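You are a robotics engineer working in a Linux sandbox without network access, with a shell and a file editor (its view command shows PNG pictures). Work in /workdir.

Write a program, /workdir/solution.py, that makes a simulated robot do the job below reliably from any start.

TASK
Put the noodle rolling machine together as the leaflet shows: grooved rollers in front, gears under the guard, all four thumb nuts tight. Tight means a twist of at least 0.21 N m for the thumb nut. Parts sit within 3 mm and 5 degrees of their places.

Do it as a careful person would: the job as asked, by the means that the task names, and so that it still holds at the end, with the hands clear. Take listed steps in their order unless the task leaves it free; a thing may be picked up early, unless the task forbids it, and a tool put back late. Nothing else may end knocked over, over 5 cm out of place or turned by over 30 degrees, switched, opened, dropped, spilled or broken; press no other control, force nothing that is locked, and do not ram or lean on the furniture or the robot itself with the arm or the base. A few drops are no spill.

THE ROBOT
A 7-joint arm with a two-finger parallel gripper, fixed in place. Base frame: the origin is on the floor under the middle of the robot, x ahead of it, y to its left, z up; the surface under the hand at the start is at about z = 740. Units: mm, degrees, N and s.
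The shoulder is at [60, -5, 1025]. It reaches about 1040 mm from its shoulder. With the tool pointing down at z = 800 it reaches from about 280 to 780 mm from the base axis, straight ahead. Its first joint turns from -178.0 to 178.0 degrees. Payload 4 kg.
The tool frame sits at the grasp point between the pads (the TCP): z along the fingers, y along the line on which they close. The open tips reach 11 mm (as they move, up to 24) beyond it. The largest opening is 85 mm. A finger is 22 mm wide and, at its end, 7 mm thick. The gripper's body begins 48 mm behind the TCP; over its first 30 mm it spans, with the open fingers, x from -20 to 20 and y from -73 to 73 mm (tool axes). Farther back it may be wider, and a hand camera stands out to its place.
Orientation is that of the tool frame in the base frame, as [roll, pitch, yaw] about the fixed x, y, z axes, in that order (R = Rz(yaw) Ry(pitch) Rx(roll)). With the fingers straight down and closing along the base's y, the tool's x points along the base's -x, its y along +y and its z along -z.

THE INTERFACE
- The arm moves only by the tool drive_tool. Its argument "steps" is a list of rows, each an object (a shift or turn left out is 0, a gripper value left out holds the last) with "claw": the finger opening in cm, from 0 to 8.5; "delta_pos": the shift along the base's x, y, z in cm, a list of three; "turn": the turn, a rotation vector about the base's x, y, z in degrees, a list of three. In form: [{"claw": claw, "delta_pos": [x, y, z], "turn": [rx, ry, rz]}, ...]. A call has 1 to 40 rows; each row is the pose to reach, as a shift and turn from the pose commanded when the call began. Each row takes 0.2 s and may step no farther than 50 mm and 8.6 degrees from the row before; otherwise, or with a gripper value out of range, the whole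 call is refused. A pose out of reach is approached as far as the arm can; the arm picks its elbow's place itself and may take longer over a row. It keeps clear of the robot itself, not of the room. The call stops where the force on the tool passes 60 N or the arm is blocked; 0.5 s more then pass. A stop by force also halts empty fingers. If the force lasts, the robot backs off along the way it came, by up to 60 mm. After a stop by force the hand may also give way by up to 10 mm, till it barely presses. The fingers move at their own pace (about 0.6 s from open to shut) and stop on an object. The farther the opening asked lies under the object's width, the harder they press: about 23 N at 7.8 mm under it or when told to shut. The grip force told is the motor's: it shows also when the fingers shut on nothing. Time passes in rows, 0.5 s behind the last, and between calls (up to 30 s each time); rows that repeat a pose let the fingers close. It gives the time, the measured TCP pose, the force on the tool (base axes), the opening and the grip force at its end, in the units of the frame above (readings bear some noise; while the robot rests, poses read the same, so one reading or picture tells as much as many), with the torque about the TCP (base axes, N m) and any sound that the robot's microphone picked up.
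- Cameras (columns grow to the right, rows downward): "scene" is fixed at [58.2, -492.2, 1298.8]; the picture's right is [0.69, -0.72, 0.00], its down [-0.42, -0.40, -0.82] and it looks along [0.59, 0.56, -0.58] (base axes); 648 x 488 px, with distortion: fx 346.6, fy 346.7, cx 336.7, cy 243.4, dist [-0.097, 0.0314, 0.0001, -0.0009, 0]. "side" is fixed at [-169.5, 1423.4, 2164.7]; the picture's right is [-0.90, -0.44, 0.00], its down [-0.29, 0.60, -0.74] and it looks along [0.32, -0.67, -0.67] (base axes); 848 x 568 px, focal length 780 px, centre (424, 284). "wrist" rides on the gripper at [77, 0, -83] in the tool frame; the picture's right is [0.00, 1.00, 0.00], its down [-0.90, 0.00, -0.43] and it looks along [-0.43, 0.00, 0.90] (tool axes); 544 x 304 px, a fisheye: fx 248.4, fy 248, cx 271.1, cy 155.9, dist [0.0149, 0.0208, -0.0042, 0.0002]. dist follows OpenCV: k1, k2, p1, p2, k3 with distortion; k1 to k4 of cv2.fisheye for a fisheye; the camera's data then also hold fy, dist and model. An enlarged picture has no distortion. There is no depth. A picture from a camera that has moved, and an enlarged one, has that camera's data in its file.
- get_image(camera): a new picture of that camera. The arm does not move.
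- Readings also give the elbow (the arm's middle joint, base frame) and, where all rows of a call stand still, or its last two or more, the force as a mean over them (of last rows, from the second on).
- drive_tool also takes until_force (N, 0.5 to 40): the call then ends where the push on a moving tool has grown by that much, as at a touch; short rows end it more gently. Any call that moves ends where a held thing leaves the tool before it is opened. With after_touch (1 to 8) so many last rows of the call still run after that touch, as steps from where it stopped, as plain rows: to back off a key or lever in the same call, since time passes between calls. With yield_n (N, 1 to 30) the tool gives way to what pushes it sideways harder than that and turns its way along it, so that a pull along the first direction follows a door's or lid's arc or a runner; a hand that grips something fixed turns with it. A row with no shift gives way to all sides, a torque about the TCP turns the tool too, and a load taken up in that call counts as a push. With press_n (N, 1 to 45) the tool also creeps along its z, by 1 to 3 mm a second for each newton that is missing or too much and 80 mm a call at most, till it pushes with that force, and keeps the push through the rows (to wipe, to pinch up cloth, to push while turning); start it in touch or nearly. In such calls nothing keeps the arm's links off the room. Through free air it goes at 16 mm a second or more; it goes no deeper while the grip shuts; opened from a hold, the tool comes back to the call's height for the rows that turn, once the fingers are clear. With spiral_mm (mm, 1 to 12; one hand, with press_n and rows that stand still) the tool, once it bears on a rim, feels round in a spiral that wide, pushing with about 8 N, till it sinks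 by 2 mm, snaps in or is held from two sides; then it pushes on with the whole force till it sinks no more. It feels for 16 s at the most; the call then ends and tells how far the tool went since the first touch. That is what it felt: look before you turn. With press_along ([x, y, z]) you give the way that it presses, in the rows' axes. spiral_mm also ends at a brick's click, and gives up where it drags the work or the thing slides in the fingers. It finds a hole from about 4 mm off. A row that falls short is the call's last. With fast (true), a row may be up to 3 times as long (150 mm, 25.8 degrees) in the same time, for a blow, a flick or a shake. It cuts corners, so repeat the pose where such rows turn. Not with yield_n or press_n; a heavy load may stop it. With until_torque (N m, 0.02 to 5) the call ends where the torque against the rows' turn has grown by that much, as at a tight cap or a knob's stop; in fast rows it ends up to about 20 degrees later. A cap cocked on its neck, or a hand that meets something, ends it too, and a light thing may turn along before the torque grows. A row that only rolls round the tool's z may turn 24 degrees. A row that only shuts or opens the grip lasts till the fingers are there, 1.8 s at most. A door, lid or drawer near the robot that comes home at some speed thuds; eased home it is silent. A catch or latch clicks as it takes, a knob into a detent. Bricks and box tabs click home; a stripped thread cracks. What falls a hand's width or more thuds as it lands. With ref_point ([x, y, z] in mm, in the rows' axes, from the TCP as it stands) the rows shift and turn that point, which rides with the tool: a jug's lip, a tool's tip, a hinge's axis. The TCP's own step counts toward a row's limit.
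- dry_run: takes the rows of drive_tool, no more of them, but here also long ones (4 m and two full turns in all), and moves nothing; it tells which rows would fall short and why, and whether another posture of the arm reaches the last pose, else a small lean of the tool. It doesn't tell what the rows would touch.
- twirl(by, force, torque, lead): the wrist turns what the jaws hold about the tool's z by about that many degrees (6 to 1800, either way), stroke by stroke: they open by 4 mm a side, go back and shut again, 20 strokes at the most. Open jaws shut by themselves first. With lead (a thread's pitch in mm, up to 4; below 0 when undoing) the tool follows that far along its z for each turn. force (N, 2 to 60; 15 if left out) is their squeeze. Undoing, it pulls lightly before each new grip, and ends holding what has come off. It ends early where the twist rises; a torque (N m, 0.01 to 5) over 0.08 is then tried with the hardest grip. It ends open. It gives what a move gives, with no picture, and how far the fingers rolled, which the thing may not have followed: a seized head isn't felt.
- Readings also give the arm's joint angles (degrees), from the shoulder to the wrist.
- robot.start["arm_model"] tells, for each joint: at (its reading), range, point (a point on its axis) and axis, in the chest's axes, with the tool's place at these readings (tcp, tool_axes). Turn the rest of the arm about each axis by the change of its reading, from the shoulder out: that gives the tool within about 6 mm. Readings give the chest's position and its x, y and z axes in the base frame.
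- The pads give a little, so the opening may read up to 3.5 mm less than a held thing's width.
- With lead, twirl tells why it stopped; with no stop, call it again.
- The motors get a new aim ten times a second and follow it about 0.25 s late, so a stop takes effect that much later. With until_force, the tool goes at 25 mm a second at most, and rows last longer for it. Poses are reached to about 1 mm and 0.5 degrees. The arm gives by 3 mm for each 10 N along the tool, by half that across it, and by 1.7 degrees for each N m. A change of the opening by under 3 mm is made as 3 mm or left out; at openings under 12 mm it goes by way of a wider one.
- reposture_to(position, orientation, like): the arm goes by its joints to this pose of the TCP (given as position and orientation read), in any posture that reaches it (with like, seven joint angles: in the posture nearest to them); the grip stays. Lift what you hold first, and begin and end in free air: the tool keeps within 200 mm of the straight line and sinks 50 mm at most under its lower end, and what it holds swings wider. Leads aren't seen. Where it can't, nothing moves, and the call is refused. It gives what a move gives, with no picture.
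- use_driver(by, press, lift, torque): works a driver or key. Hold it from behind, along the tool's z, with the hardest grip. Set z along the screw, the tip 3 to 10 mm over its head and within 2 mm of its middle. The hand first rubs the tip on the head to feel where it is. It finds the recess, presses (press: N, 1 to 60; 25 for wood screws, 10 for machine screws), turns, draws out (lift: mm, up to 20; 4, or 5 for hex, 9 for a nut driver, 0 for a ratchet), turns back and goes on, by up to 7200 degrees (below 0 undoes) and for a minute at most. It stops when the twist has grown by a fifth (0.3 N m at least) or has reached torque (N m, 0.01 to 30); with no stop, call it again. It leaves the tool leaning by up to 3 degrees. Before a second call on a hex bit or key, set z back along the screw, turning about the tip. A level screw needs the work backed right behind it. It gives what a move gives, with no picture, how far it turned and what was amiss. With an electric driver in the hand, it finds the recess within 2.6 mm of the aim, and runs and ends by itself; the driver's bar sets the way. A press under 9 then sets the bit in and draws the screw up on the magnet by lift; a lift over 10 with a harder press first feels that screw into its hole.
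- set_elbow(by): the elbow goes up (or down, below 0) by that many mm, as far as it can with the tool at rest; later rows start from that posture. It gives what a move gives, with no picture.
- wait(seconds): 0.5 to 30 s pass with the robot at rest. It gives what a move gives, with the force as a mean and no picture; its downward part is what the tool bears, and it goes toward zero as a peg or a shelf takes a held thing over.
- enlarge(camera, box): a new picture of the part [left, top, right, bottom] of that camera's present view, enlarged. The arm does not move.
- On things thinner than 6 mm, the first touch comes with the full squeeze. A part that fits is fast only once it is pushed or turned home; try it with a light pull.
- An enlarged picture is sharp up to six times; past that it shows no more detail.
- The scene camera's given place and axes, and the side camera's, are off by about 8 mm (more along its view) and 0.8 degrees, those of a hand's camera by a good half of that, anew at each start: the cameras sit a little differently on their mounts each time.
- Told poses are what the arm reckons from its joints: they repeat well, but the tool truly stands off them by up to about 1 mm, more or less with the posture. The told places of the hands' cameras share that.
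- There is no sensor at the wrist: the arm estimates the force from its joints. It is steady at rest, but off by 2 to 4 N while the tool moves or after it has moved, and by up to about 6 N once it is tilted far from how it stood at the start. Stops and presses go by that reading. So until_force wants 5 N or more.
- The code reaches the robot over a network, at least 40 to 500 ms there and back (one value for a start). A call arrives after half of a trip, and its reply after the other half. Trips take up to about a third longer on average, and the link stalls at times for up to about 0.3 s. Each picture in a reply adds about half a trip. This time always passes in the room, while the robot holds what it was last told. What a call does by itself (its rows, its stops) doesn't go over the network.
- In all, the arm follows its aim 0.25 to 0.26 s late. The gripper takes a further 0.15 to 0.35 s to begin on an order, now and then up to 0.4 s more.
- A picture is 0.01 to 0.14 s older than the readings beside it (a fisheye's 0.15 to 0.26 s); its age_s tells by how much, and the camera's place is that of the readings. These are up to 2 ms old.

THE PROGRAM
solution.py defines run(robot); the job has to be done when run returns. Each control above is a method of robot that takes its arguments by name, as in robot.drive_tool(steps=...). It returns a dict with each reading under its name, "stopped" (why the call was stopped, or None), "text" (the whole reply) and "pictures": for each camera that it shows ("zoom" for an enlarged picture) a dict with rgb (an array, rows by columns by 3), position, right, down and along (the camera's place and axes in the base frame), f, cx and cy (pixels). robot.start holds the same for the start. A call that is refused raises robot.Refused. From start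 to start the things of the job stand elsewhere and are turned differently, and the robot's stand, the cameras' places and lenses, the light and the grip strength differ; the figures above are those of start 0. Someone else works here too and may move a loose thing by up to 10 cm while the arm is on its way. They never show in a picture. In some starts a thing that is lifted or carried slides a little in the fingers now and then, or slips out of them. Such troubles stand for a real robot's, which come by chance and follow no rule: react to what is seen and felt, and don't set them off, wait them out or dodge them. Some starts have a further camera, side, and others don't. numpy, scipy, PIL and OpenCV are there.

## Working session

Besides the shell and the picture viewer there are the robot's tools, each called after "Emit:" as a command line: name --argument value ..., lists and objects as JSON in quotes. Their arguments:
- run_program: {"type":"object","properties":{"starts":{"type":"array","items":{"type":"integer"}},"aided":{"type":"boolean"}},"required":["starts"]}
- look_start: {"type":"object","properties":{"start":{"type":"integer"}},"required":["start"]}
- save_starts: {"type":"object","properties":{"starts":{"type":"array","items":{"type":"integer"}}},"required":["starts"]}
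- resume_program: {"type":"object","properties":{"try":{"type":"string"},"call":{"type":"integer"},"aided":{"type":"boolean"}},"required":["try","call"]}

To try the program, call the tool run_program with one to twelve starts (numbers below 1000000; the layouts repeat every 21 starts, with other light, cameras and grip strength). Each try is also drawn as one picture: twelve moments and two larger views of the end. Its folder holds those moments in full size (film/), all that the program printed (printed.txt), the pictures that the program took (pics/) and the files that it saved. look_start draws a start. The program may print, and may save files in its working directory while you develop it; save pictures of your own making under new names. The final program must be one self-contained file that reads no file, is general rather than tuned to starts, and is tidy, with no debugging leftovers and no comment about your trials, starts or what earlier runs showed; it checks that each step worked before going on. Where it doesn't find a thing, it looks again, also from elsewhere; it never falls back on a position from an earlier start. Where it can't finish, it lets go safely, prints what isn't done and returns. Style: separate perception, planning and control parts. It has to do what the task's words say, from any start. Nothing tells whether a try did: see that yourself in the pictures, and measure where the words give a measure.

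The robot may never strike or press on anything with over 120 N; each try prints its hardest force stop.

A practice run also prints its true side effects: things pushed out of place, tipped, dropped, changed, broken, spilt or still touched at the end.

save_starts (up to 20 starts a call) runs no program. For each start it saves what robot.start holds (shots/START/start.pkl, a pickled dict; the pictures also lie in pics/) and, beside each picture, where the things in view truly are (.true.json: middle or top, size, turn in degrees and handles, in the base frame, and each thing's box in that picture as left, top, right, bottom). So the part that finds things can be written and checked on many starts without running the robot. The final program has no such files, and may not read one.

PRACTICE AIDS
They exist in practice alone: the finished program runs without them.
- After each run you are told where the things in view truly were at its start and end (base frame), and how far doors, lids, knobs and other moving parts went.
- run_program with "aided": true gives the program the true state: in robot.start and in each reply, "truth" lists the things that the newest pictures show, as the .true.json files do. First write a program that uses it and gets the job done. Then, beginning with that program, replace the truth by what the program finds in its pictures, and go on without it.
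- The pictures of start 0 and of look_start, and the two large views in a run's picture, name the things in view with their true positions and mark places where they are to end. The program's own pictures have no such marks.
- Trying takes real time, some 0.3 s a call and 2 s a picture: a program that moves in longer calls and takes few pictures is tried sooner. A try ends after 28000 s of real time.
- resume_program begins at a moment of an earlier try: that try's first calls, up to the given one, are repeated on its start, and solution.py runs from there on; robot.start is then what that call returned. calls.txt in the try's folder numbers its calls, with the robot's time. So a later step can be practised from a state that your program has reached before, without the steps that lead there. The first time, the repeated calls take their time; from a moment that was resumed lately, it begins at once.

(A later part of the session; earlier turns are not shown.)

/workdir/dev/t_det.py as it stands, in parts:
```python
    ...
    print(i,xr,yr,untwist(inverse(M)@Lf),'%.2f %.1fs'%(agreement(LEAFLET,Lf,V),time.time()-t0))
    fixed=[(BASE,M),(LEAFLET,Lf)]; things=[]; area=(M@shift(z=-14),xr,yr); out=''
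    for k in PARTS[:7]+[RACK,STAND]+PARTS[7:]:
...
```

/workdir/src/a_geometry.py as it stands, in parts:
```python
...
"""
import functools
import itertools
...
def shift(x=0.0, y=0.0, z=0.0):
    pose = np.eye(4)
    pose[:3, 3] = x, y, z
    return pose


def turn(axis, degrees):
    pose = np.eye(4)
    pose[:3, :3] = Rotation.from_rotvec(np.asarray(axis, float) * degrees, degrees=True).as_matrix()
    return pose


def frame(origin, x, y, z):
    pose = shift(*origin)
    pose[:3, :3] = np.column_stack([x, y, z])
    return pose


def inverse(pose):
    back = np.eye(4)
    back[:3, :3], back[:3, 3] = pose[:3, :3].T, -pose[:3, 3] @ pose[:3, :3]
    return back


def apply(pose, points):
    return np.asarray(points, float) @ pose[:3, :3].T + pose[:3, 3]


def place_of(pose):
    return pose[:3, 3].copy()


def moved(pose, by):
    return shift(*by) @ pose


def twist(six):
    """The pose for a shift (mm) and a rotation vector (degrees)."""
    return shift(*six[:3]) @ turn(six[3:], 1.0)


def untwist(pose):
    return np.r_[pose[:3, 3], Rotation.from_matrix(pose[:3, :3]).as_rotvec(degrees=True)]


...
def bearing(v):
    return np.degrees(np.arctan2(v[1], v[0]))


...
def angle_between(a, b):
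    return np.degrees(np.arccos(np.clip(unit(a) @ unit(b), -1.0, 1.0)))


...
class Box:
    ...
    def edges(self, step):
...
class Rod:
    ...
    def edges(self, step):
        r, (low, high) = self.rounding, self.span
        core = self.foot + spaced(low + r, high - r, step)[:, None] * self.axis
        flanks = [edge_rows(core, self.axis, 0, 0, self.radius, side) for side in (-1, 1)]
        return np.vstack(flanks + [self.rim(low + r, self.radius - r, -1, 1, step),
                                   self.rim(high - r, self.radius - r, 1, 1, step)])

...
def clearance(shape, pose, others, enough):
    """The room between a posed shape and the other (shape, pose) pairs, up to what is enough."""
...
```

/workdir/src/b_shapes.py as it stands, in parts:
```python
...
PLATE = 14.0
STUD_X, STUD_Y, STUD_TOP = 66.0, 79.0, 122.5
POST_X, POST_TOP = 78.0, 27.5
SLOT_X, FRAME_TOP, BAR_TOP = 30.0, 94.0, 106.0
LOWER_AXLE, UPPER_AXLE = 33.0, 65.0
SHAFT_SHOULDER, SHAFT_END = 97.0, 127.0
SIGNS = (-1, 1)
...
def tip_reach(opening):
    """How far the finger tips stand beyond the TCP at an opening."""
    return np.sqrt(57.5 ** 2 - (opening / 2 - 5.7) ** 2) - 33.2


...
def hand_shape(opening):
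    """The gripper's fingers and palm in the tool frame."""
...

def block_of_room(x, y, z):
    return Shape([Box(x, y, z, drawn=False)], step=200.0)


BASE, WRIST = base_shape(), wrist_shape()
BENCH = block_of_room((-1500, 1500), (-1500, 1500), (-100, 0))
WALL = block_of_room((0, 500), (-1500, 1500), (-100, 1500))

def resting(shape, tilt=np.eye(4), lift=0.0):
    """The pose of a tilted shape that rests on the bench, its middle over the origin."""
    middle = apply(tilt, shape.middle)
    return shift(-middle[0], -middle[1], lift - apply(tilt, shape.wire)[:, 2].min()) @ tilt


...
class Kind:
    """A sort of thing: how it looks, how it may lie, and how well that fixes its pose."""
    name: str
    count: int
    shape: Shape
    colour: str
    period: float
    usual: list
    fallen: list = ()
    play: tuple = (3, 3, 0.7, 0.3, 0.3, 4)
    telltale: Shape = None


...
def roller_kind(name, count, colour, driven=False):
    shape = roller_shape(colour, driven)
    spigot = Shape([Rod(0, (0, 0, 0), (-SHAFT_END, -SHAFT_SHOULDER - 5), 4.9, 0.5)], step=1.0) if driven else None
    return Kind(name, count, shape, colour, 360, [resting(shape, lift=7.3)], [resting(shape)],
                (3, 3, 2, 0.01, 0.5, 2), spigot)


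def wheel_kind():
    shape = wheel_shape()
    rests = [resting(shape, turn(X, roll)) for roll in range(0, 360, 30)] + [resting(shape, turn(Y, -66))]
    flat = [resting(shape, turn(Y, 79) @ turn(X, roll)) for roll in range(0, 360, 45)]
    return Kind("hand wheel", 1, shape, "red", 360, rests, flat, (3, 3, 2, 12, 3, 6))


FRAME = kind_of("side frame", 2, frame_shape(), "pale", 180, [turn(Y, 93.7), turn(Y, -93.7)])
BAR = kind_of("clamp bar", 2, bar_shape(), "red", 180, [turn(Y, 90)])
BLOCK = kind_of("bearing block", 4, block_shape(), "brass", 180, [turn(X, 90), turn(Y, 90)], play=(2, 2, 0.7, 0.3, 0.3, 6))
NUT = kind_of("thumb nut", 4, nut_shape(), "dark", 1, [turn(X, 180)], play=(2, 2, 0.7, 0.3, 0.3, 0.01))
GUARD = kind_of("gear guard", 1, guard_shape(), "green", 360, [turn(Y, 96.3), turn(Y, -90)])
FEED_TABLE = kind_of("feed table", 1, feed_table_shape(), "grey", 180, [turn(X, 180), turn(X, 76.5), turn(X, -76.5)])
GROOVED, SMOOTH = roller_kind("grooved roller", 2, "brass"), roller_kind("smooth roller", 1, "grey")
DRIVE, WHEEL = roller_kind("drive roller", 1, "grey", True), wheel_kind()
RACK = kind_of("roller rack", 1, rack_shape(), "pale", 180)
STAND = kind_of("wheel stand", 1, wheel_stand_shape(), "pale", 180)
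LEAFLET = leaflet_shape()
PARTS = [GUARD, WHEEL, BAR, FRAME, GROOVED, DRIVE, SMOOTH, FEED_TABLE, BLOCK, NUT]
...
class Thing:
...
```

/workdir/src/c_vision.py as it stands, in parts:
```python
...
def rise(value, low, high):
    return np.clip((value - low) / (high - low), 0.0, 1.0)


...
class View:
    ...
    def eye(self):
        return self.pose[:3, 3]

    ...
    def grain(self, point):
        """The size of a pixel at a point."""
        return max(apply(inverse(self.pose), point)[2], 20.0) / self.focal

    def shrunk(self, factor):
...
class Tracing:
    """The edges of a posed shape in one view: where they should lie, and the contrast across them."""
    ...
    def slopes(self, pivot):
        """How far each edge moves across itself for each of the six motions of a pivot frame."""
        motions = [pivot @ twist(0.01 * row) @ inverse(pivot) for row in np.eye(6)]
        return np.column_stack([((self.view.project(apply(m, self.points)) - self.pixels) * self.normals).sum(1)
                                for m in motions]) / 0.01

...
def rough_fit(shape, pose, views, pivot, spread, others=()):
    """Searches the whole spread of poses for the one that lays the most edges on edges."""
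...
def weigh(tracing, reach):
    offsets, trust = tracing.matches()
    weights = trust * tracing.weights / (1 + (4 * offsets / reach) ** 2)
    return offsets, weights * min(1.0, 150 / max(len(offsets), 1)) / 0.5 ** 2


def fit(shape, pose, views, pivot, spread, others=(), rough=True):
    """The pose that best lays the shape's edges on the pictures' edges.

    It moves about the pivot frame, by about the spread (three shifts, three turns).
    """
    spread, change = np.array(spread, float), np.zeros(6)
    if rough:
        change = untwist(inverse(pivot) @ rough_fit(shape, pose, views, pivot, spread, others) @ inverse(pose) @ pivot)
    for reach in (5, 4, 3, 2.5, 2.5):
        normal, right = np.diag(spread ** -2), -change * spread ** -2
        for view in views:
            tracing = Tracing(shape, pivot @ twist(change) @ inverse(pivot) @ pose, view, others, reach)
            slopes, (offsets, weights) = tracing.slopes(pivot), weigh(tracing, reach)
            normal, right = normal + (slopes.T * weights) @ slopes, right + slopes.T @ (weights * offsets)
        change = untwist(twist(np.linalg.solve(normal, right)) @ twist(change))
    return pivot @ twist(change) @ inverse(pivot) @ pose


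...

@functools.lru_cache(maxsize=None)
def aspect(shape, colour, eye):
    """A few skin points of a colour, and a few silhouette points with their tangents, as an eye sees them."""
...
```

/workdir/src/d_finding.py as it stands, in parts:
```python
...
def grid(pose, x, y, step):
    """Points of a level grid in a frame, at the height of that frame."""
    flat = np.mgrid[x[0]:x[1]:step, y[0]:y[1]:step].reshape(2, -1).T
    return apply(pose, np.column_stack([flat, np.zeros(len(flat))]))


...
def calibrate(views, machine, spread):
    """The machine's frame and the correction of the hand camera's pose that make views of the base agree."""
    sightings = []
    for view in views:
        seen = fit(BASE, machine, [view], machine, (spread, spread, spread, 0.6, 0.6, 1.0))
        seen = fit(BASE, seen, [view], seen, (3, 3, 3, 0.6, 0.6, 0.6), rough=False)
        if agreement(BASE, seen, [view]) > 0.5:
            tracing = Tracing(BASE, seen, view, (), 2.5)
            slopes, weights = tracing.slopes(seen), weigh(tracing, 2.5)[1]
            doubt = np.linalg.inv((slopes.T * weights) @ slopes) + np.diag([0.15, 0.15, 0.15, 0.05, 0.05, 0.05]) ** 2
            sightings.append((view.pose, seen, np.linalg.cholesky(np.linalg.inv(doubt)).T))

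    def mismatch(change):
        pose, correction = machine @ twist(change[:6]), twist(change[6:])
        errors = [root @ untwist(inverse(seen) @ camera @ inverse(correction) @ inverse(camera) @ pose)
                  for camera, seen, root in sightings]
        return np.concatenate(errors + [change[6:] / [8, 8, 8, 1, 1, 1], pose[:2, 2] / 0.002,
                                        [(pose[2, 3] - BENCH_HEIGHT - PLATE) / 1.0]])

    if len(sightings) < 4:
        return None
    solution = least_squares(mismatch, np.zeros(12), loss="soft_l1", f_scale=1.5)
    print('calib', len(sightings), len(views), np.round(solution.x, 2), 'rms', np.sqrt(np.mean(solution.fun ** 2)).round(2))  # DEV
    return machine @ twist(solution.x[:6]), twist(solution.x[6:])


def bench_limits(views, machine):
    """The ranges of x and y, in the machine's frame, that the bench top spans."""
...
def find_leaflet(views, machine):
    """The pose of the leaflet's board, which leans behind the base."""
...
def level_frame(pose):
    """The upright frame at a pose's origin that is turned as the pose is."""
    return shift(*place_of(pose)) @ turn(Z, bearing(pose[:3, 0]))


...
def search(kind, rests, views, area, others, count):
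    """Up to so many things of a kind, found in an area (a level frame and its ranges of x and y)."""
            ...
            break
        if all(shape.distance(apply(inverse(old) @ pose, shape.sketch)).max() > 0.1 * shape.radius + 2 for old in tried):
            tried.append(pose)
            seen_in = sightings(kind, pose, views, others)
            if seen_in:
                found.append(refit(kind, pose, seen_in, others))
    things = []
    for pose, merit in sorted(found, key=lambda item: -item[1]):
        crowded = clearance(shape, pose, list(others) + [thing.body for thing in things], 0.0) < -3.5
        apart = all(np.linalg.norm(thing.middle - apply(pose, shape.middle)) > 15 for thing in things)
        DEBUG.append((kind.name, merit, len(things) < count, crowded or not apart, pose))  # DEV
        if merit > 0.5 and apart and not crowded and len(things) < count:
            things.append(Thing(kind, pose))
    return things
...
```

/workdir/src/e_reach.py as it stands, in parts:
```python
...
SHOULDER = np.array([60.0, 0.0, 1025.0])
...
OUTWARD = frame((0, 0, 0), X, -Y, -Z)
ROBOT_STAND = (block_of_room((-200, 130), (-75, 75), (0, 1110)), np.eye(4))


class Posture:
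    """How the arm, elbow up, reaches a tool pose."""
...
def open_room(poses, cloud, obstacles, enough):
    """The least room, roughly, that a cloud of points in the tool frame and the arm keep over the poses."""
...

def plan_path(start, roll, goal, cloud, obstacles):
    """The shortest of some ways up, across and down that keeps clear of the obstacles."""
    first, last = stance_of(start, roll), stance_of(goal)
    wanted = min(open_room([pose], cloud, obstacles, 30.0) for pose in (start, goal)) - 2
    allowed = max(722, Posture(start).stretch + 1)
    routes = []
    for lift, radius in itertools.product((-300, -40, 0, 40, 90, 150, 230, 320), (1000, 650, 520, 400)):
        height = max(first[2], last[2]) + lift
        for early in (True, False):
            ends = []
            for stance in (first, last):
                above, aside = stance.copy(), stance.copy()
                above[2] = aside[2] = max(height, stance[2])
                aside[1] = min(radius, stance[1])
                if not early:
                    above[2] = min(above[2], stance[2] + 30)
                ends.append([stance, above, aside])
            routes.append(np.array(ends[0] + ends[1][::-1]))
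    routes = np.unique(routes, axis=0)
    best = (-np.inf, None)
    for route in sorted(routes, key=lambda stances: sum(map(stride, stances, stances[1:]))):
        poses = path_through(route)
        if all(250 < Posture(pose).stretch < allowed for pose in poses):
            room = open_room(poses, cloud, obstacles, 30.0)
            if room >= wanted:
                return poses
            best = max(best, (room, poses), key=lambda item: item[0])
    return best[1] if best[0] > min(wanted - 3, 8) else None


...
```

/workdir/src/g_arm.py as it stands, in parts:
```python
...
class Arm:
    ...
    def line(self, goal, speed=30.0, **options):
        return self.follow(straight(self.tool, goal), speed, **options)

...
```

```bash
cd /workdir; python - <<'E'
p='src/c_vision.py'; s=open(p).read()
s=s.replace('''def fit(shape, pose, views, pivot, spread, others=(), rough=True):
    """The pose that best lays the shape's edges on the pictures' edges.

    It moves about the pivot frame, by about the spread (three shifts, three turns).
    """
    spread, change = np.array(spread, float), np.zeros(6)
    if rough:
        change = untwist(inverse(pivot) @ rough_fit(shape, pose, views, pivot, spread, others) @ inverse(pose) @ pivot)
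    for reach in (5, 4, 3, 2.5, 2.5):
        normal, right = np.diag(spread ** -2), -change * spread ** -2
        for view in views:
            tracing = Tracing(shape, pivot @ twist(change) @ inverse(pivot) @ pose, view, others, reach)
            slopes, (offsets, weights) = tracing.slopes(pivot), weigh(tracing, reach)
            normal, right = normal + (slopes.T * weights) @ slopes, right + slopes.T @ (weights * offsets)
        change = untwist(twist(np.linalg.solve(normal, right)) @ twist(change))
    return pivot @ twist(change) @ inverse(pivot) @ pose
''','''def fine_fit(bodies, views, pivot, spread, others=(), change=np.zeros(6), reaches=(5, 4, 3, 2.5, 2.5)):
    """The motion that best lays the edges of some (shape, pose) pairs, moved as one, on the pictures' edges.

    They move about the pivot frame, by about the spread (three shifts, three turns).
    """
    stiffness = np.array(spread, float) ** -2
    for reach in reaches:
        normal, right = np.diag(stiffness), -change * stiffness
        posed = [(shape, pivot @ twist(change) @ inverse(pivot) @ pose) for shape, pose in bodies]
        for view, (k, body) in itertools.product(views, enumerate(posed)):
            tracing = Tracing(*body, view, list(others) + posed[:k] + posed[k + 1:], reach)
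            slopes, (offsets, weights) = tracing.slopes(pivot), weigh(tracing, reach)
            normal, right = normal + (slopes.T * weights) @ slopes, right + slopes.T @ (weights * offsets)
        change = untwist(twist(np.linalg.solve(normal, right)) @ twist(change))
    return pivot @ twist(change) @ inverse(pivot)


def fit(shape, pose, views, pivot, spread, others=()):
    """The pose, within about the spread of a guess, that best explains the pictures' edges."""
    rough = rough_fit(shape, pose, views, pivot, np.array(spread, float), others)
    change = untwist(inverse(pivot) @ rough @ inverse(pose) @ pivot)
    return fine_fit([(shape, pose)], views, pivot, spread, others, change) @ pose
''')
open(p,'w').write(s)
p='src/d_finding.py'; s=open(p).read()
s=s.replace("        seen = fit(BASE, seen, [view], seen, (3, 3, 3, 0.6, 0.6, 0.6), rough=False)\n","        seen = fine_fit([(BASE, seen)], [view], seen, (3, 3, 3, 0.6, 0.6, 0.6)) @ seen\n")
s=s.replace("        crowded = clearance(","        crowded = kind not in (RACK, STAND) and clearance(").replace("0.0) < -3.5","0.0) < -4")
s=s.replace("if merit > 0.5 and apart","if merit > 0.45 and apart")
s+='''

class Scene:
    """What is known of the bench: the machine, the fixtures and the parts."""

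    def __init__(self, machine):
        self.machine, self.parts, self.holders = machine, [], []
        self.limits = np.array([[-300, 340], [-650, 650]])
        self.leaflet, self.unseen = None, [((140, 400), (-350, 300), (0, 290)), ((-300, 400), (-700, 700), (0, 100))]

    @property
    def bench(self):
        return level_frame(self.machine) @ shift(z=-PLATE)

    def bodies(self, *without):
        """Everything that stands on the bench, as (shape, pose) pairs."""
        things = [thing.body for thing in self.parts + self.holders if thing not in without]
        return [(BASE, self.machine)] + [(LEAFLET, self.leaflet)] * (self.leaflet is not None) + things

    def obstacles(self, *without):
        """Everything that the hand must keep clear of, but for the bench top."""
        room = [(WALL, self.bench @ shift(self.limits[0, 1])), ROBOT_STAND]
        return self.bodies(*without) + room + [(block_of_room(*box), self.machine) for box in self.unseen]

    def surroundings(self, *without):
        return self.obstacles(*without) + [(BENCH, self.bench)]

    def assembly(self, *without):
        return [(BASE, self.machine)] + [part.body for part in self.parts if part.fitted and part not in without]

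    def loose(self, kind=None):
        return [part for part in self.parts if not part.fitted and kind in (None, part.kind)]

    def missing(self, kind):
        return kind.count - sum(thing.kind is kind for thing in self.parts + self.holders)

    def chart(self, views):
        """Finds the bench's edges and the leaflet in views from above."""
        self.limits, self.leaflet = np.array(bench_limits(views, self.machine)), find_leaflet(views, self.machine)
        self.unseen = []

    def find_missing(self, views, area=None, fallen=False):
        """Searches the views for all things that have no known place."""
        area = area or (self.bench, *self.limits)
        for kind in PARTS[:7] + [RACK, STAND] + PARTS[7:]:
            if self.missing(kind):
                rests = kind.usual + list(kind.fallen) * fallen
                found = search(kind, rests, views, area, self.bodies(), self.missing(kind))
                (self.parts if kind in PARTS else self.holders).extend(found)

    def local_correction(self, view, near, hidden_by):
        """The small motion that takes the assembly to where a close view shows it."""
        pivot = shift(*near) @ turn(Z, bearing(self.machine[:3, 0]))
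        coarse_view = view.shrunk(int(np.clip(0.25 / view.grain(near) + 0.5, 1, 3)))
        return fine_fit(self.assembly(), [coarse_view], pivot, (0.6, 0.6, 0.3, 0.03, 0.03, 0.12), hidden_by,
                        reaches=(8, 6, 4, 3, 2.5))
'''
open(p,'w').write(s)
p='src/b_shapes.py'; s=open(p).read()
s=s.replace("play: tuple = (3, 3, 0.7, 0.3, 0.3, 4)","play: tuple = (3, 3, 0.1, 0.05, 0.05, 4)").replace("(2, 2, 0.7, 0.3, 0.3, 6)","(2, 2, 0.1, 0.05, 0.05, 6)").replace("(2, 2, 0.7, 0.3, 0.3, 0.01)","(2, 2, 0.1, 0.05, 0.05, 0.01)").replace("(3, 3, 2, 0.01, 0.5, 2)","(3, 3, 0.15, 0.01, 0.1, 2)").replace("(3, 3, 2, 12, 3, 6)","(3, 3, 1.2, 12, 2, 6)")
s=s.replace('''def block_of_room(''','''@functools.lru_cache(maxsize=None)
def block_of_room(''')
s=s.replace('''WALL = block''','''ROBOT_STAND = (block_of_room((-200, 130), (-75, 75), (0, 1110)), np.eye(4))
WALL = block''')
open(p,'w').write(s)
p='src/e_reach.py'; s=open(p).read()
s=s.replace("ROBOT_STAND = (block_of_room((-200, 130), (-75, 75), (0, 1110)), np.eye(4))\n","")
s=s.replace('''def plan_path(''','''def way_out(tool, direction, cloud, obstacles, least=0.0):
    """The pose after a straight retreat into free air, or as far as the reach allows."""
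    best = tool
    for distance in np.arange(10, 200, 10):
        pose = moved(tool, distance * direction)
        if Posture(pose).stretch > max(724, Posture(tool).stretch):
            break
        best = pose
        if distance >= least and open_room([pose], cloud, obstacles, 24.0) >= 24.0:
            break
    return best


def plan_path(''')
open(p,'w').write(s)
E
cat > src/f_grasps.py <<'E'


# ======================================================================================
# Planning: grasps, seats and moves
# ======================================================================================

@dataclass(eq=False)
class Grasp:
    """The tool's pose in a part's frame, and the part's width between the pads."""
    tool: np.ndarray
    width: float
    cost: float


def pinches(tips, closing, width, tilts=(0,), approach=-Z, cost=0.0, frames=(np.eye(4),)):
    """Grasps with the finger tips at some points (the first is best), tilted about the closing line."""
    grasps = []
    for (rank, tip), tilt, sign, base in itertools.product(enumerate(tips), tilts, SIGNS, frames):
        y, z = sign * closing, turn(closing, tilt)[:3, :3] @ approach
        tool = base @ frame(np.array(tip) - tip_reach(width) * z, np.cross(y, z), y, z)
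        grasps.append(Grasp(tool, width, cost + 0.25 * rank + abs(tilt) / 30))
    return grasps


def both_ways(*angles):
    return (0,) + tuple(sign * angle for angle in angles for sign in SIGNS)


def wheel_grasps():
    rolls = [turn(X, roll) for roll in range(0, 360, 15)]
    rim = pinches([(0, 0, 30)], X, 16, frames=rolls)
    hub = pinches([(6, 0, 0), (9, 0, 0)], Y, 24, both_ways(15, 30), -X, 2.0, rolls[:12:2])
    handle = pinches([(-14, 0, 26), (-19, 0, 26)], Y, 13.8, both_ways(20, 45), X, 2.0,
                     [shift(z=26) @ roll @ shift(z=-26) for roll in rolls[:12:2]])
    return rim + hub + handle


ROLLS = [turn(X, roll) for roll in both_ways(12, 24)]
ROLLER_GRASPS = pinches([(4, 0, -8)], Y, 32, both_ways(12, 24), frames=ROLLS)
GRASPS = {
    FRAME: pinches([(0, 0, 66), (0, 0, 76)], X, 18, both_ways(10, 20, 35)),
    BAR: pinches([(0, 0, 2.2), (0, 12, 2.2), (0, -12, 2.2), (0, 0, 5)], X, 17.8, both_ways(15)),
    BLOCK: pinches([(0, 0, 12.5), (0, 0, 7)], X, 24.8, both_ways(10, 20, 35))
    + pinches([(0, 0, 7)], Y, 22, both_ways(15, 30, 45), cost=1.0),
    NUT: pinches([(0, 0, 3), (0, 0, 6)], X, 29, both_ways(15), frames=[turn(Z, yaw) for yaw in range(0, 180, 15)]),
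    GUARD: pinches([(-5.1, 0, 82), (-5.1, 0, 72)], X, 18.8, both_ways(10, 20, 35, 50)),
    FEED_TABLE: pinches([(0, 0, 46.5), (0, 0, 38)], Y, 53, both_ways(15, 30, 45, 60))
    + pinches([(59, 0, 52), (-59, 0, 52)], X, 2, cost=3.0),
    GROOVED: ROLLER_GRASPS, SMOOTH: ROLLER_GRASPS, DRIVE: ROLLER_GRASPS, WHEEL: wheel_grasps()}


@dataclass(eq=False)
class Seat:
    """A part's place in the machine's frame, with the way and the length of its travel into it.

    Turns are the ways in which it may sit there; let_go is how far from its place the hand lets go of it.
    """
    name: str
    kind: Kind
    pose: np.ndarray
    travel: float
    turns: list
    way: np.ndarray = dataclasses.field(default_factory=lambda: -Z)
    let_go: np.ndarray = dataclasses.field(default_factory=lambda: np.eye(4))
    part: Thing = None


def seats_of_leaflet():
    """The places of the parts, in the leaflet's order."""
    def at(x, y, z):
        return shift(x, y, z) @ turn(Z, -90)

    ends, sides, rows = [np.eye(4), turn(Z, 180)], {"left": STUD_Y, "right": -STUD_Y}, {"front": -1, "rear": 1}
    seats = [Seat(f"{side} frame", FRAME, at(0, y, 0), STUD_TOP, ends) for side, y in sides.items()]
    for name, kind, x, z in (("lower front", GROOVED, -SLOT_X, LOWER_AXLE), ("lower rear", SMOOTH, SLOT_X, LOWER_AXLE),
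                             ("upper front", GROOVED, -SLOT_X, UPPER_AXLE), ("drive", DRIVE, SLOT_X, UPPER_AXLE)):
        seats.append(Seat(f"{name} roller", kind, at(x, 0, z), FRAME_TOP + 6 - z, ROLLS))
    corners = [(f"{row} {side}", sign, y) for (side, y), (row, sign) in itertools.product(sides.items(), rows.items())]
    seats += [Seat(f"{name} block", BLOCK, at(sign * SLOT_X, y, UPPER_AXLE + 6), 23, ends) for name, sign, y in corners]
    seats += [Seat(f"{side} bar", BAR, at(0, y, FRAME_TOP), STUD_TOP - FRAME_TOP, ends) for side, y in sides.items()]
    seats += [Seat(f"{name} nut", NUT, at(sign * STUD_X, y, BAR_TOP), STUD_TOP - BAR_TOP,
                   [turn(Z, yaw) for yaw in range(0, 360, 30)], let_go=shift(z=STUD_TOP - BAR_TOP)) for name, sign, y in corners]
    lip = shift(14, 0, 0)
    return seats + [
        Seat("feed table", FEED_TABLE, at(POST_X, 0, 0), POST_TOP, ends, let_go=shift(z=POST_TOP - 1)),
        Seat("gear guard", GUARD, at(0, -111.5, 0), 84, ends[:1], let_go=lip @ turn(Y, 6) @ inverse(lip)),
        Seat("hand wheel", WHEEL, at(SLOT_X, SHAFT_SHOULDER + 14, UPPER_AXLE), SHAFT_END - SHAFT_SHOULDER,
             [turn(X, roll) for roll in range(0, 360, 15)], -Y, shift(-6))]


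@dataclass
class Move:
    """Taking a part with a grasp, from fingers opened so wide, and leaving it at a pose: in a seat or on the bench."""
    part: Thing
    grasp: Grasp
    opening: float
    goal: np.ndarray
    seat: Seat = None


def awkwardness(tool, lean_weight):
    """What a tool pose costs; infinite if it is out of reach."""
    strain = Posture(tool).strain() if tool[2, 2] < -0.3 else 1.0
    return np.inf if strain >= 1.0 else 2.0 * strain ** 2 + lean_weight * angle_between(tool[:3, 2], -Z)


def hand_room(poses, opening, obstacles):
    """The least room, up to 6 mm, that the fingers keep at these poses; the wrist and the arm need more."""
    room = open_room(poses, WRIST.wire, obstacles, 14.0) - 8.0
    for pose in poses:
        room = clearance(hand_shape(round(min(opening, 85))), pose, obstacles, room) if room > 0 else room
    return room


class Planner:
    """Chooses grasps for one part, given the things that count as obstacles."""

    def __init__(self, scene, part, ignored=()):
        self.scene, self.part, self.ignored = scene, part, ignored
        self.obstacles = scene.obstacles(part, *ignored)
        self.loose = [other.body for other in scene.loose() if other is not part and other not in ignored]

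    def taking(self, pose, grasp):
        """The cost of tightness and the finger opening for taking the part where it lies at a pose."""
        tool, best = pose @ grasp.tool, (np.inf, None)
        poses = [tool @ shift(z=-back) for back in (0, 15, 35, 60)]
        if Posture(poses[-1]).strain() < 1.05 and hand_room([tool], grasp.width, [(BENCH, self.scene.bench)]) > 1.0:
            for margin in (14, 9, 6):
                opening = grasp.width + margin
                if hand_room([tool], opening, [(self.part.kind.shape, pose)]) > 0.8:
                    room = hand_room(poses, opening, self.obstacles)
                    cost = (14 - margin) / 10 + 3 * rise(room, 5, 1) if room > 1.0 else np.inf
                    best = min(best, (cost, opening), key=lambda item: item[0])
                    if room > 5:
                        break
        return best

    def seating(self, goal, grasp, seat):
        """The cost of tightness for leaving the part in its seat."""
        way = self.scene.machine[:3, :3] @ seat.way
        poses = [moved(goal, -back * way) for back in np.linspace(0, seat.travel + 15, 5)]
        tools = [pose @ grasp.tool for pose in poses]
        if Posture(tools[-1]).strain() > 1.0 or min(clearance(self.part.kind.shape, pose, self.loose, 3) for pose in poses) < 3:
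            return np.inf
        if hand_room(tools, grasp.width + 8, self.loose) < 3:
            return np.inf
        room = hand_room(tools, grasp.width + 2, self.obstacles) + 3 * (self.part.kind is FEED_TABLE)
        return rise(room, 4, 0) if room > 0 else np.inf

    def grasps(self, pose):
        """The grasps that the arm reaches on the part at a pose, with their costs, cheapest first."""
        rated = [(grasp.cost + awkwardness(pose @ grasp.tool, 0.02), grasp) for grasp in GRASPS[self.part.kind]]
        return sorted((item for item in rated if item[0] < np.inf), key=lambda item: item[0])

    def to_seat(self, pose, seat):
        """The best move of the part from a pose straight into its seat, and its cost."""
        goals = [self.scene.machine @ seat.pose @ seat.let_go @ spin for spin in seat.turns]
        best = (np.inf, None)
        for cost, grasp in self.grasps(pose):
            if cost >= best[0]:
                break
            ends = [(awkwardness(goal @ grasp.tool, 0.06), goal) for goal in goals]
            ends = sorted((end for end in ends if cost + end[0] < best[0]), key=lambda end: end[0])[:3]
            tightness, opening = self.taking(pose, grasp) if ends else (np.inf, None)
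            for more, goal in ends:
                total = cost + tightness + more
                total += self.seating(goal, grasp, seat) if total < best[0] else np.inf
                if total < best[0]:
                    best = (total, Move(self.part, grasp, opening, goal, seat))
        return best

    def free_places(self):
        """Points on the bench with room for the part, within easy reach, the nearest to it first."""
        scene, shape = self.scene, self.part.kind.shape
        edge = shape.radius * np.array([0.7, -0.7]) + [25, -25]
        spots = grid(scene.bench, *(scene.limits + edge), 30)
        machine_room = (block_of_room((-110, 130), (-160, 190), (-20, 200)), scene.machine)
        room = np.min([other.distance(apply(inverse(there), spots[:, None] + np.outer([5, 20, 70], Z)).reshape(-1, 3))
                       .reshape(-1, 3).min(1) for other, there in self.obstacles + [machine_room]], axis=0)
        reach = np.linalg.norm((spots - SHOULDER)[:, :2], axis=1)
        cost = (np.abs(reach - 520) + 0.15 * np.linalg.norm(spots - self.part.middle, axis=1)
                + 4 * np.maximum(shape.radius + 45 - room, 0))
        places = []
        for spot in spots[np.argsort(cost)][np.sort(cost) < 600]:
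            if all(np.linalg.norm(spot - place) > 70 for place in places):
                places.append(spot)
        return places[:6]

    def to_bench(self, seat):
        """A move of the part to a free place; if possible, one from where it can go into its seat."""
        kind, options = self.part.kind, []
        for cost, grasp in self.grasps(self.part.pose):
            tightness, opening = self.taking(self.part.pose, grasp)
            if opening is not None:
                options.append((cost + tightness, grasp, opening))
            if len(options) >= 10:
                break
        fallback = None
        for place in self.free_places():
            moves = [(cost + awkwardness(moved(rest, place) @ grasp.tool, 0.02) + extra,
                      Move(self.part, grasp, opening, moved(rest, place)))
                     for (cost, grasp, opening), (extra, rest) in itertools.product(options, set_down_poses(kind))]
            moves = [move for cost, move in sorted(moves, key=lambda item: item[0]) if cost < np.inf]
            dead_ends = []
            for move in moves[:60]:
                if (not any(np.allclose(move.goal, goal) for goal in dead_ends) and len(dead_ends) < 8
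                        and clearance(kind.shape, move.goal, self.obstacles, 20) >= 20
                        and self.taking(move.goal, move.grasp)[0] < 1.0):
                    if self.to_seat(move.goal, seat)[0] < 5:
                        return move
                    fallback = fallback or move
                    dead_ends.append(move.goal)
        return fallback


@functools.lru_cache(maxsize=None)
def set_down_poses(kind):
    """The poses in which a part is set down on the bench, each with a cost."""
    if kind is WHEEL:
        rests = [(abs(roll - 180) / 90, resting(kind.shape, turn(X, roll))) for roll in range(0, 360, 30)]
    else:
        rests = [(0.0, resting(kind.shape))]
    return [(cost, turn(Z, yaw) @ rest) for cost, rest in rests for yaw in range(0, 360, 30)]


def plan_move(scene, seat, seats):
    """The next move toward filling a seat: of a part into it, or of a part or what hinders it to a free place."""
    parts = scene.loose(seat.kind)
    cost, move = min((Planner(scene, part).to_seat(part.pose, seat) for part in parts), key=lambda item: item[0])
    if cost < 6:
        return move
    for part in parts:
        others = [other for other in scene.loose() if other is not part]
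        others.sort(key=lambda other: min(np.linalg.norm(other.middle - point)
                                          for point in (part.middle, place_of(scene.machine @ seat.pose))))
        for hindrances in [[other] for other in others[:4]] + [others[:2], others[:3]]:
            if Planner(scene, part, hindrances).to_seat(part.pose, seat)[0] < min(cost - 1, 6):
                for other in hindrances:
                    its_seat = next(later for later in seats if later.kind is other.kind and later.part is None)
                    clearing = Planner(scene, other).to_bench(its_seat)
                    if clearing:
                        return clearing
    return next(filter(None, (Planner(scene, part).to_bench(seat) for part in parts)), move)
E
sed -i 's/^import functools/import dataclasses\nimport functools/' src/a_geometry.py
cd dev; cat > t_plan.py <<'E'
from lib import *
KN={k.name:k for k in PARTS}
bases=pickle.load(open('bases.pkl','rb'))
def scene_of(i):
    f=f'found{i}.pkl'; d=pickle.load(open(f,'rb')); sc=Scene(level_frame(d['M'])); sc.limits=np.array([d['xr'],d['yr']]); sc.leaflet=d['leaflet']; sc.unseen=[]
    KK=dict(KN); KK.update({k.name:k for k in (RACK,STAND)})
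    for n,T in d['things']: (sc.parts if n in KN else sc.holders).append(Thing(KK[n],T))
    return sc
if __name__=='__main__':
  for i in map(int,sys.argv[1:]):
    sc=scene_of(i); seats=seats_of_leaflet(); out=f'{i}: '
    for seat in seats:
        for k in range(4):
            if not sc.loose(seat.kind): out+=f' [{seat.name} missing]'; break
            t0=time.time(); m=plan_move(sc,seat,seats); dt=time.time()-t0
            if m is None: out+=f' [{seat.name} NONE {dt:.0f}s]'; break
            a,b=m.part.pose@m.grasp.tool,m.goal@m.grasp.tool
            la,lb=angle_between(a[:3,2],-Z),angle_between(b[:3,2],-Z)
            if m.seat is None or la>5 or lb>5 or dt>2 or m.opening-m.grasp.width<14: out+=f' [{seat.name}: {m.part.kind.name if m.seat is None else ""}{"->bench" if m.seat is None else ""} w{m.grasp.width:.0f}+{m.opening-m.grasp.width:.0f} lean {la:.0f}/{lb:.0f} {dt:.0f}s]'
            m.part.pose=m.goal
            if m.seat: m.part.pose=m.goal@inverse(seat.let_go) if seat.kind in (GUARD,FEED_TABLE) else m.goal; m.part.fitted=True; seat.part=m.part; break
            
        if seat.kind is NUT and seat.part: seat.part.pose=sc.machine@seat.pose
    print(out,flush=True)
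E
export OMP_NUM_THREADS=1 OPENBLAS_NUM_THREADS=1; sed -i 's/area=(M@shift(z=-14)/area=(level_frame(M)@shift(z=-14)/' t_det.py; (timeout 280 python -u t_det.py 0 1 2 4 5 > o1.txt 2>&1 & timeout 280 python -u t_det.py 7 8 14 17 19 > o2.txt 2>&1; wait); cat o1.txt o2.txt | grep -E "MISS|off|Error|line" | cut -c1-230; (timeout 250 python -u t_plan.py 0 1 2 4 5 > o1.txt 2>&1 & timeout 250 python -u t_plan.py 7 8 14 17 19 > o2.txt 2>&1; wait); cat o1.txt o2.txt
```

```text
   off feed table [-2.9  -0.95  0.7 ] -0.4715068588488265
   off hand wheel [-2.37 -0.12  3.22] 0.09295097644957195
 gearrd 96/71 1s| handel 90/0 11s| clamar 90/76 1s| sideme 76/49 3s| grooer 84/0 1s| driver 78/56 3s| smooer 85/0 3s| rollck 63/50 3s| wheend 88/18 4s| feedle 85/54 3s| bearck MISSING 81/0 1s| thumut 92/24 1s|
   off bearing block [134.65  -3.82   0.16] -18.36796619342789
   off gear guard [-5.39  9.86  0.57] -179.78593220986835
   off bearing block [-1.19 -0.23  0.07] 3.3442084337221445
   off bearing block [-0.17 -0.57  0.05] -4.4238210717114725
   off hand wheel [-2.76  2.4   0.36] 4.4085534918537235
0:  [front left block:  w25+14 lean 0/0 0s] [rear left block:  w25+14 lean 0/0 0s] [front right block:  w25+14 lean 0/0 0s] [rear right block:  w25+14 lean 10/10 0s] [right bar:  w18+14 lean 15/15 0s] [feed table NONE 0s] [gear guard:  w19+14 lean 0/6 0s] [hand wheel NONE 0s]
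1:  [front left block:  w25+14 lean 0/0 0s] [rear left block:  w25+14 lean 0/0 0s] [front right block:  w25+14 lean 0/0 0s] [rear right block:  w25+6 lean 0/0 0s] [left bar:  w18+9 lean 0/0 0s] [gear guard: gear guard->bench w19+14 lean 35/35 0s] [gear guard:  w19+14 lean 0/6 0s] [hand wheel:  w16+14 lean 38/0 0s]
2:  [drive roller:  w32+14 lean 12/0 0s] [front left block:  w25+14 lean 0/0 0s] [rear left block:  w25+14 lean 0/0 0s] [front right block:  w25+14 lean 10/10 0s] [rear right block:  w25+14 lean 0/0 0s] [feed table: feed table->bench w53+14 lean 60/60 0s] [gear guard:  w19+14 lean 0/6 0s] [hand wheel NONE 0s]
4:  [drive roller:  w32+14 lean 24/0 0s] [front left block:  w25+14 lean 0/0 1s] [rear left block:  w25+9 lean 0/0 0s] [front right block:  w25+14 lean 0/0 0s] [rear right block: hand wheel->bench w16+14 lean 9/0 1s] [rear right block:  w25+14 lean 0/0 0s] [feed table NONE 0s] [gear guard:  w19+14 lean 20/21 0s]
5:  [drive roller:  w32+14 lean 12/0 0s] [front left block:  w25+14 lean 0/0 1s] [rear left block:  w25+14 lean 0/0 0s] [front right block:  w25+14 lean 10/10 0s] [rear right block: bearing block->bench w22+14 lean 15/15 3s] [rear right block:  w25+14 lean 0/0 0s] [feed table: feed table->bench w53+14 lean 60/60 0s] [gear guard:  w19+14 lean 0/6 0s] [hand wheel:  w16+14 lean 28/0 0s]
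7:  [left frame: bearing block->bench w25+14 lean 10/10 2s] [left frame: side frame->bench w18+14 lean 20/20 2s] [left frame: feed table->bench w2+14 lean 0/0 0s] [right frame:  w18+14 lean 20/20 0s] [drive roller:  w32+14 lean 24/0 0s] [front left block:  w25+14 lean 0/0 1s] [rear left block:  w25+14 lean 0/0 1s] [front right block:  w25+9 lean 20/20 0s] [rear right block missing] [gear guard:  w19+14 lean 0/6 0s] [hand wheel:  w16+6 lean 37/0 0s]
8:  [right frame:  w18+14 lean 10/10 0s] [drive roller:  w32+14 lean 24/0 0s] [front left block:  w25+14 lean 0/0 0s] [rear left block:  w25+14 lean 0/0 0s] [front right block:  w25+14 lean 0/0 0s] [rear right block:  w25+14 lean 0/0 0s] [feed table NONE 0s] [gear guard: gear guard->bench w19+14 lean 20/20 0s] [gear guard:  w19+14 lean 0/6 0s] [hand wheel:  w16+14 lean 6/0 0s]
14:  [right frame:  w18+14 lean 20/20 0s] [drive roller:  w32+14 lean 24/0 0s] [front left block:  w25+14 lean 0/0 0s] [rear left block:  w25+14 lean 0/0 0s] [front right block:  w25+14 lean 0/0 0s] [rear right block:  w25+14 lean 0/0 0s] [feed table: feed table->bench w53+14 lean 45/45 0s] [gear guard:  w19+14 lean 0/6 0s] [hand wheel NONE 0s]
17:  [left frame: feed table->bench w2+14 lean 0/0 0s] [drive roller: hand wheel->bench w16+14 lean 19/15 0s] [drive roller:  w32+14 lean 24/0 0s] [front left block:  w25+14 lean 0/0 0s] [rear left block:  w25+14 lean 0/0 0s] [front right block:  w25+14 lean 0/0 0s] [rear right block:  w25+14 lean 10/10 0s] [feed table:  w53+14 lean 15/15 0s] [gear guard NONE 0s]
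19:  [lower rear roller:  w32+14 lean 12/12 0s] [upper front roller:  w32+14 lean 12/0 0s] [drive roller:  w32+14 lean 24/0 0s] [front left block:  w25+14 lean 0/0 1s] [rear left block:  w25+14 lean 0/0 1s] [front right block:  w25+14 lean 0/0 1s] [rear right block: bearing block->bench w22+14 lean 15/15 4s] [rear right block:  w25+14 lean 0/0 0s] [feed table: feed table->bench w53+14 lean 60/60 0s] [gear guard:  w19+14 lean 0/6 0s] [hand wheel NONE 0s]
```

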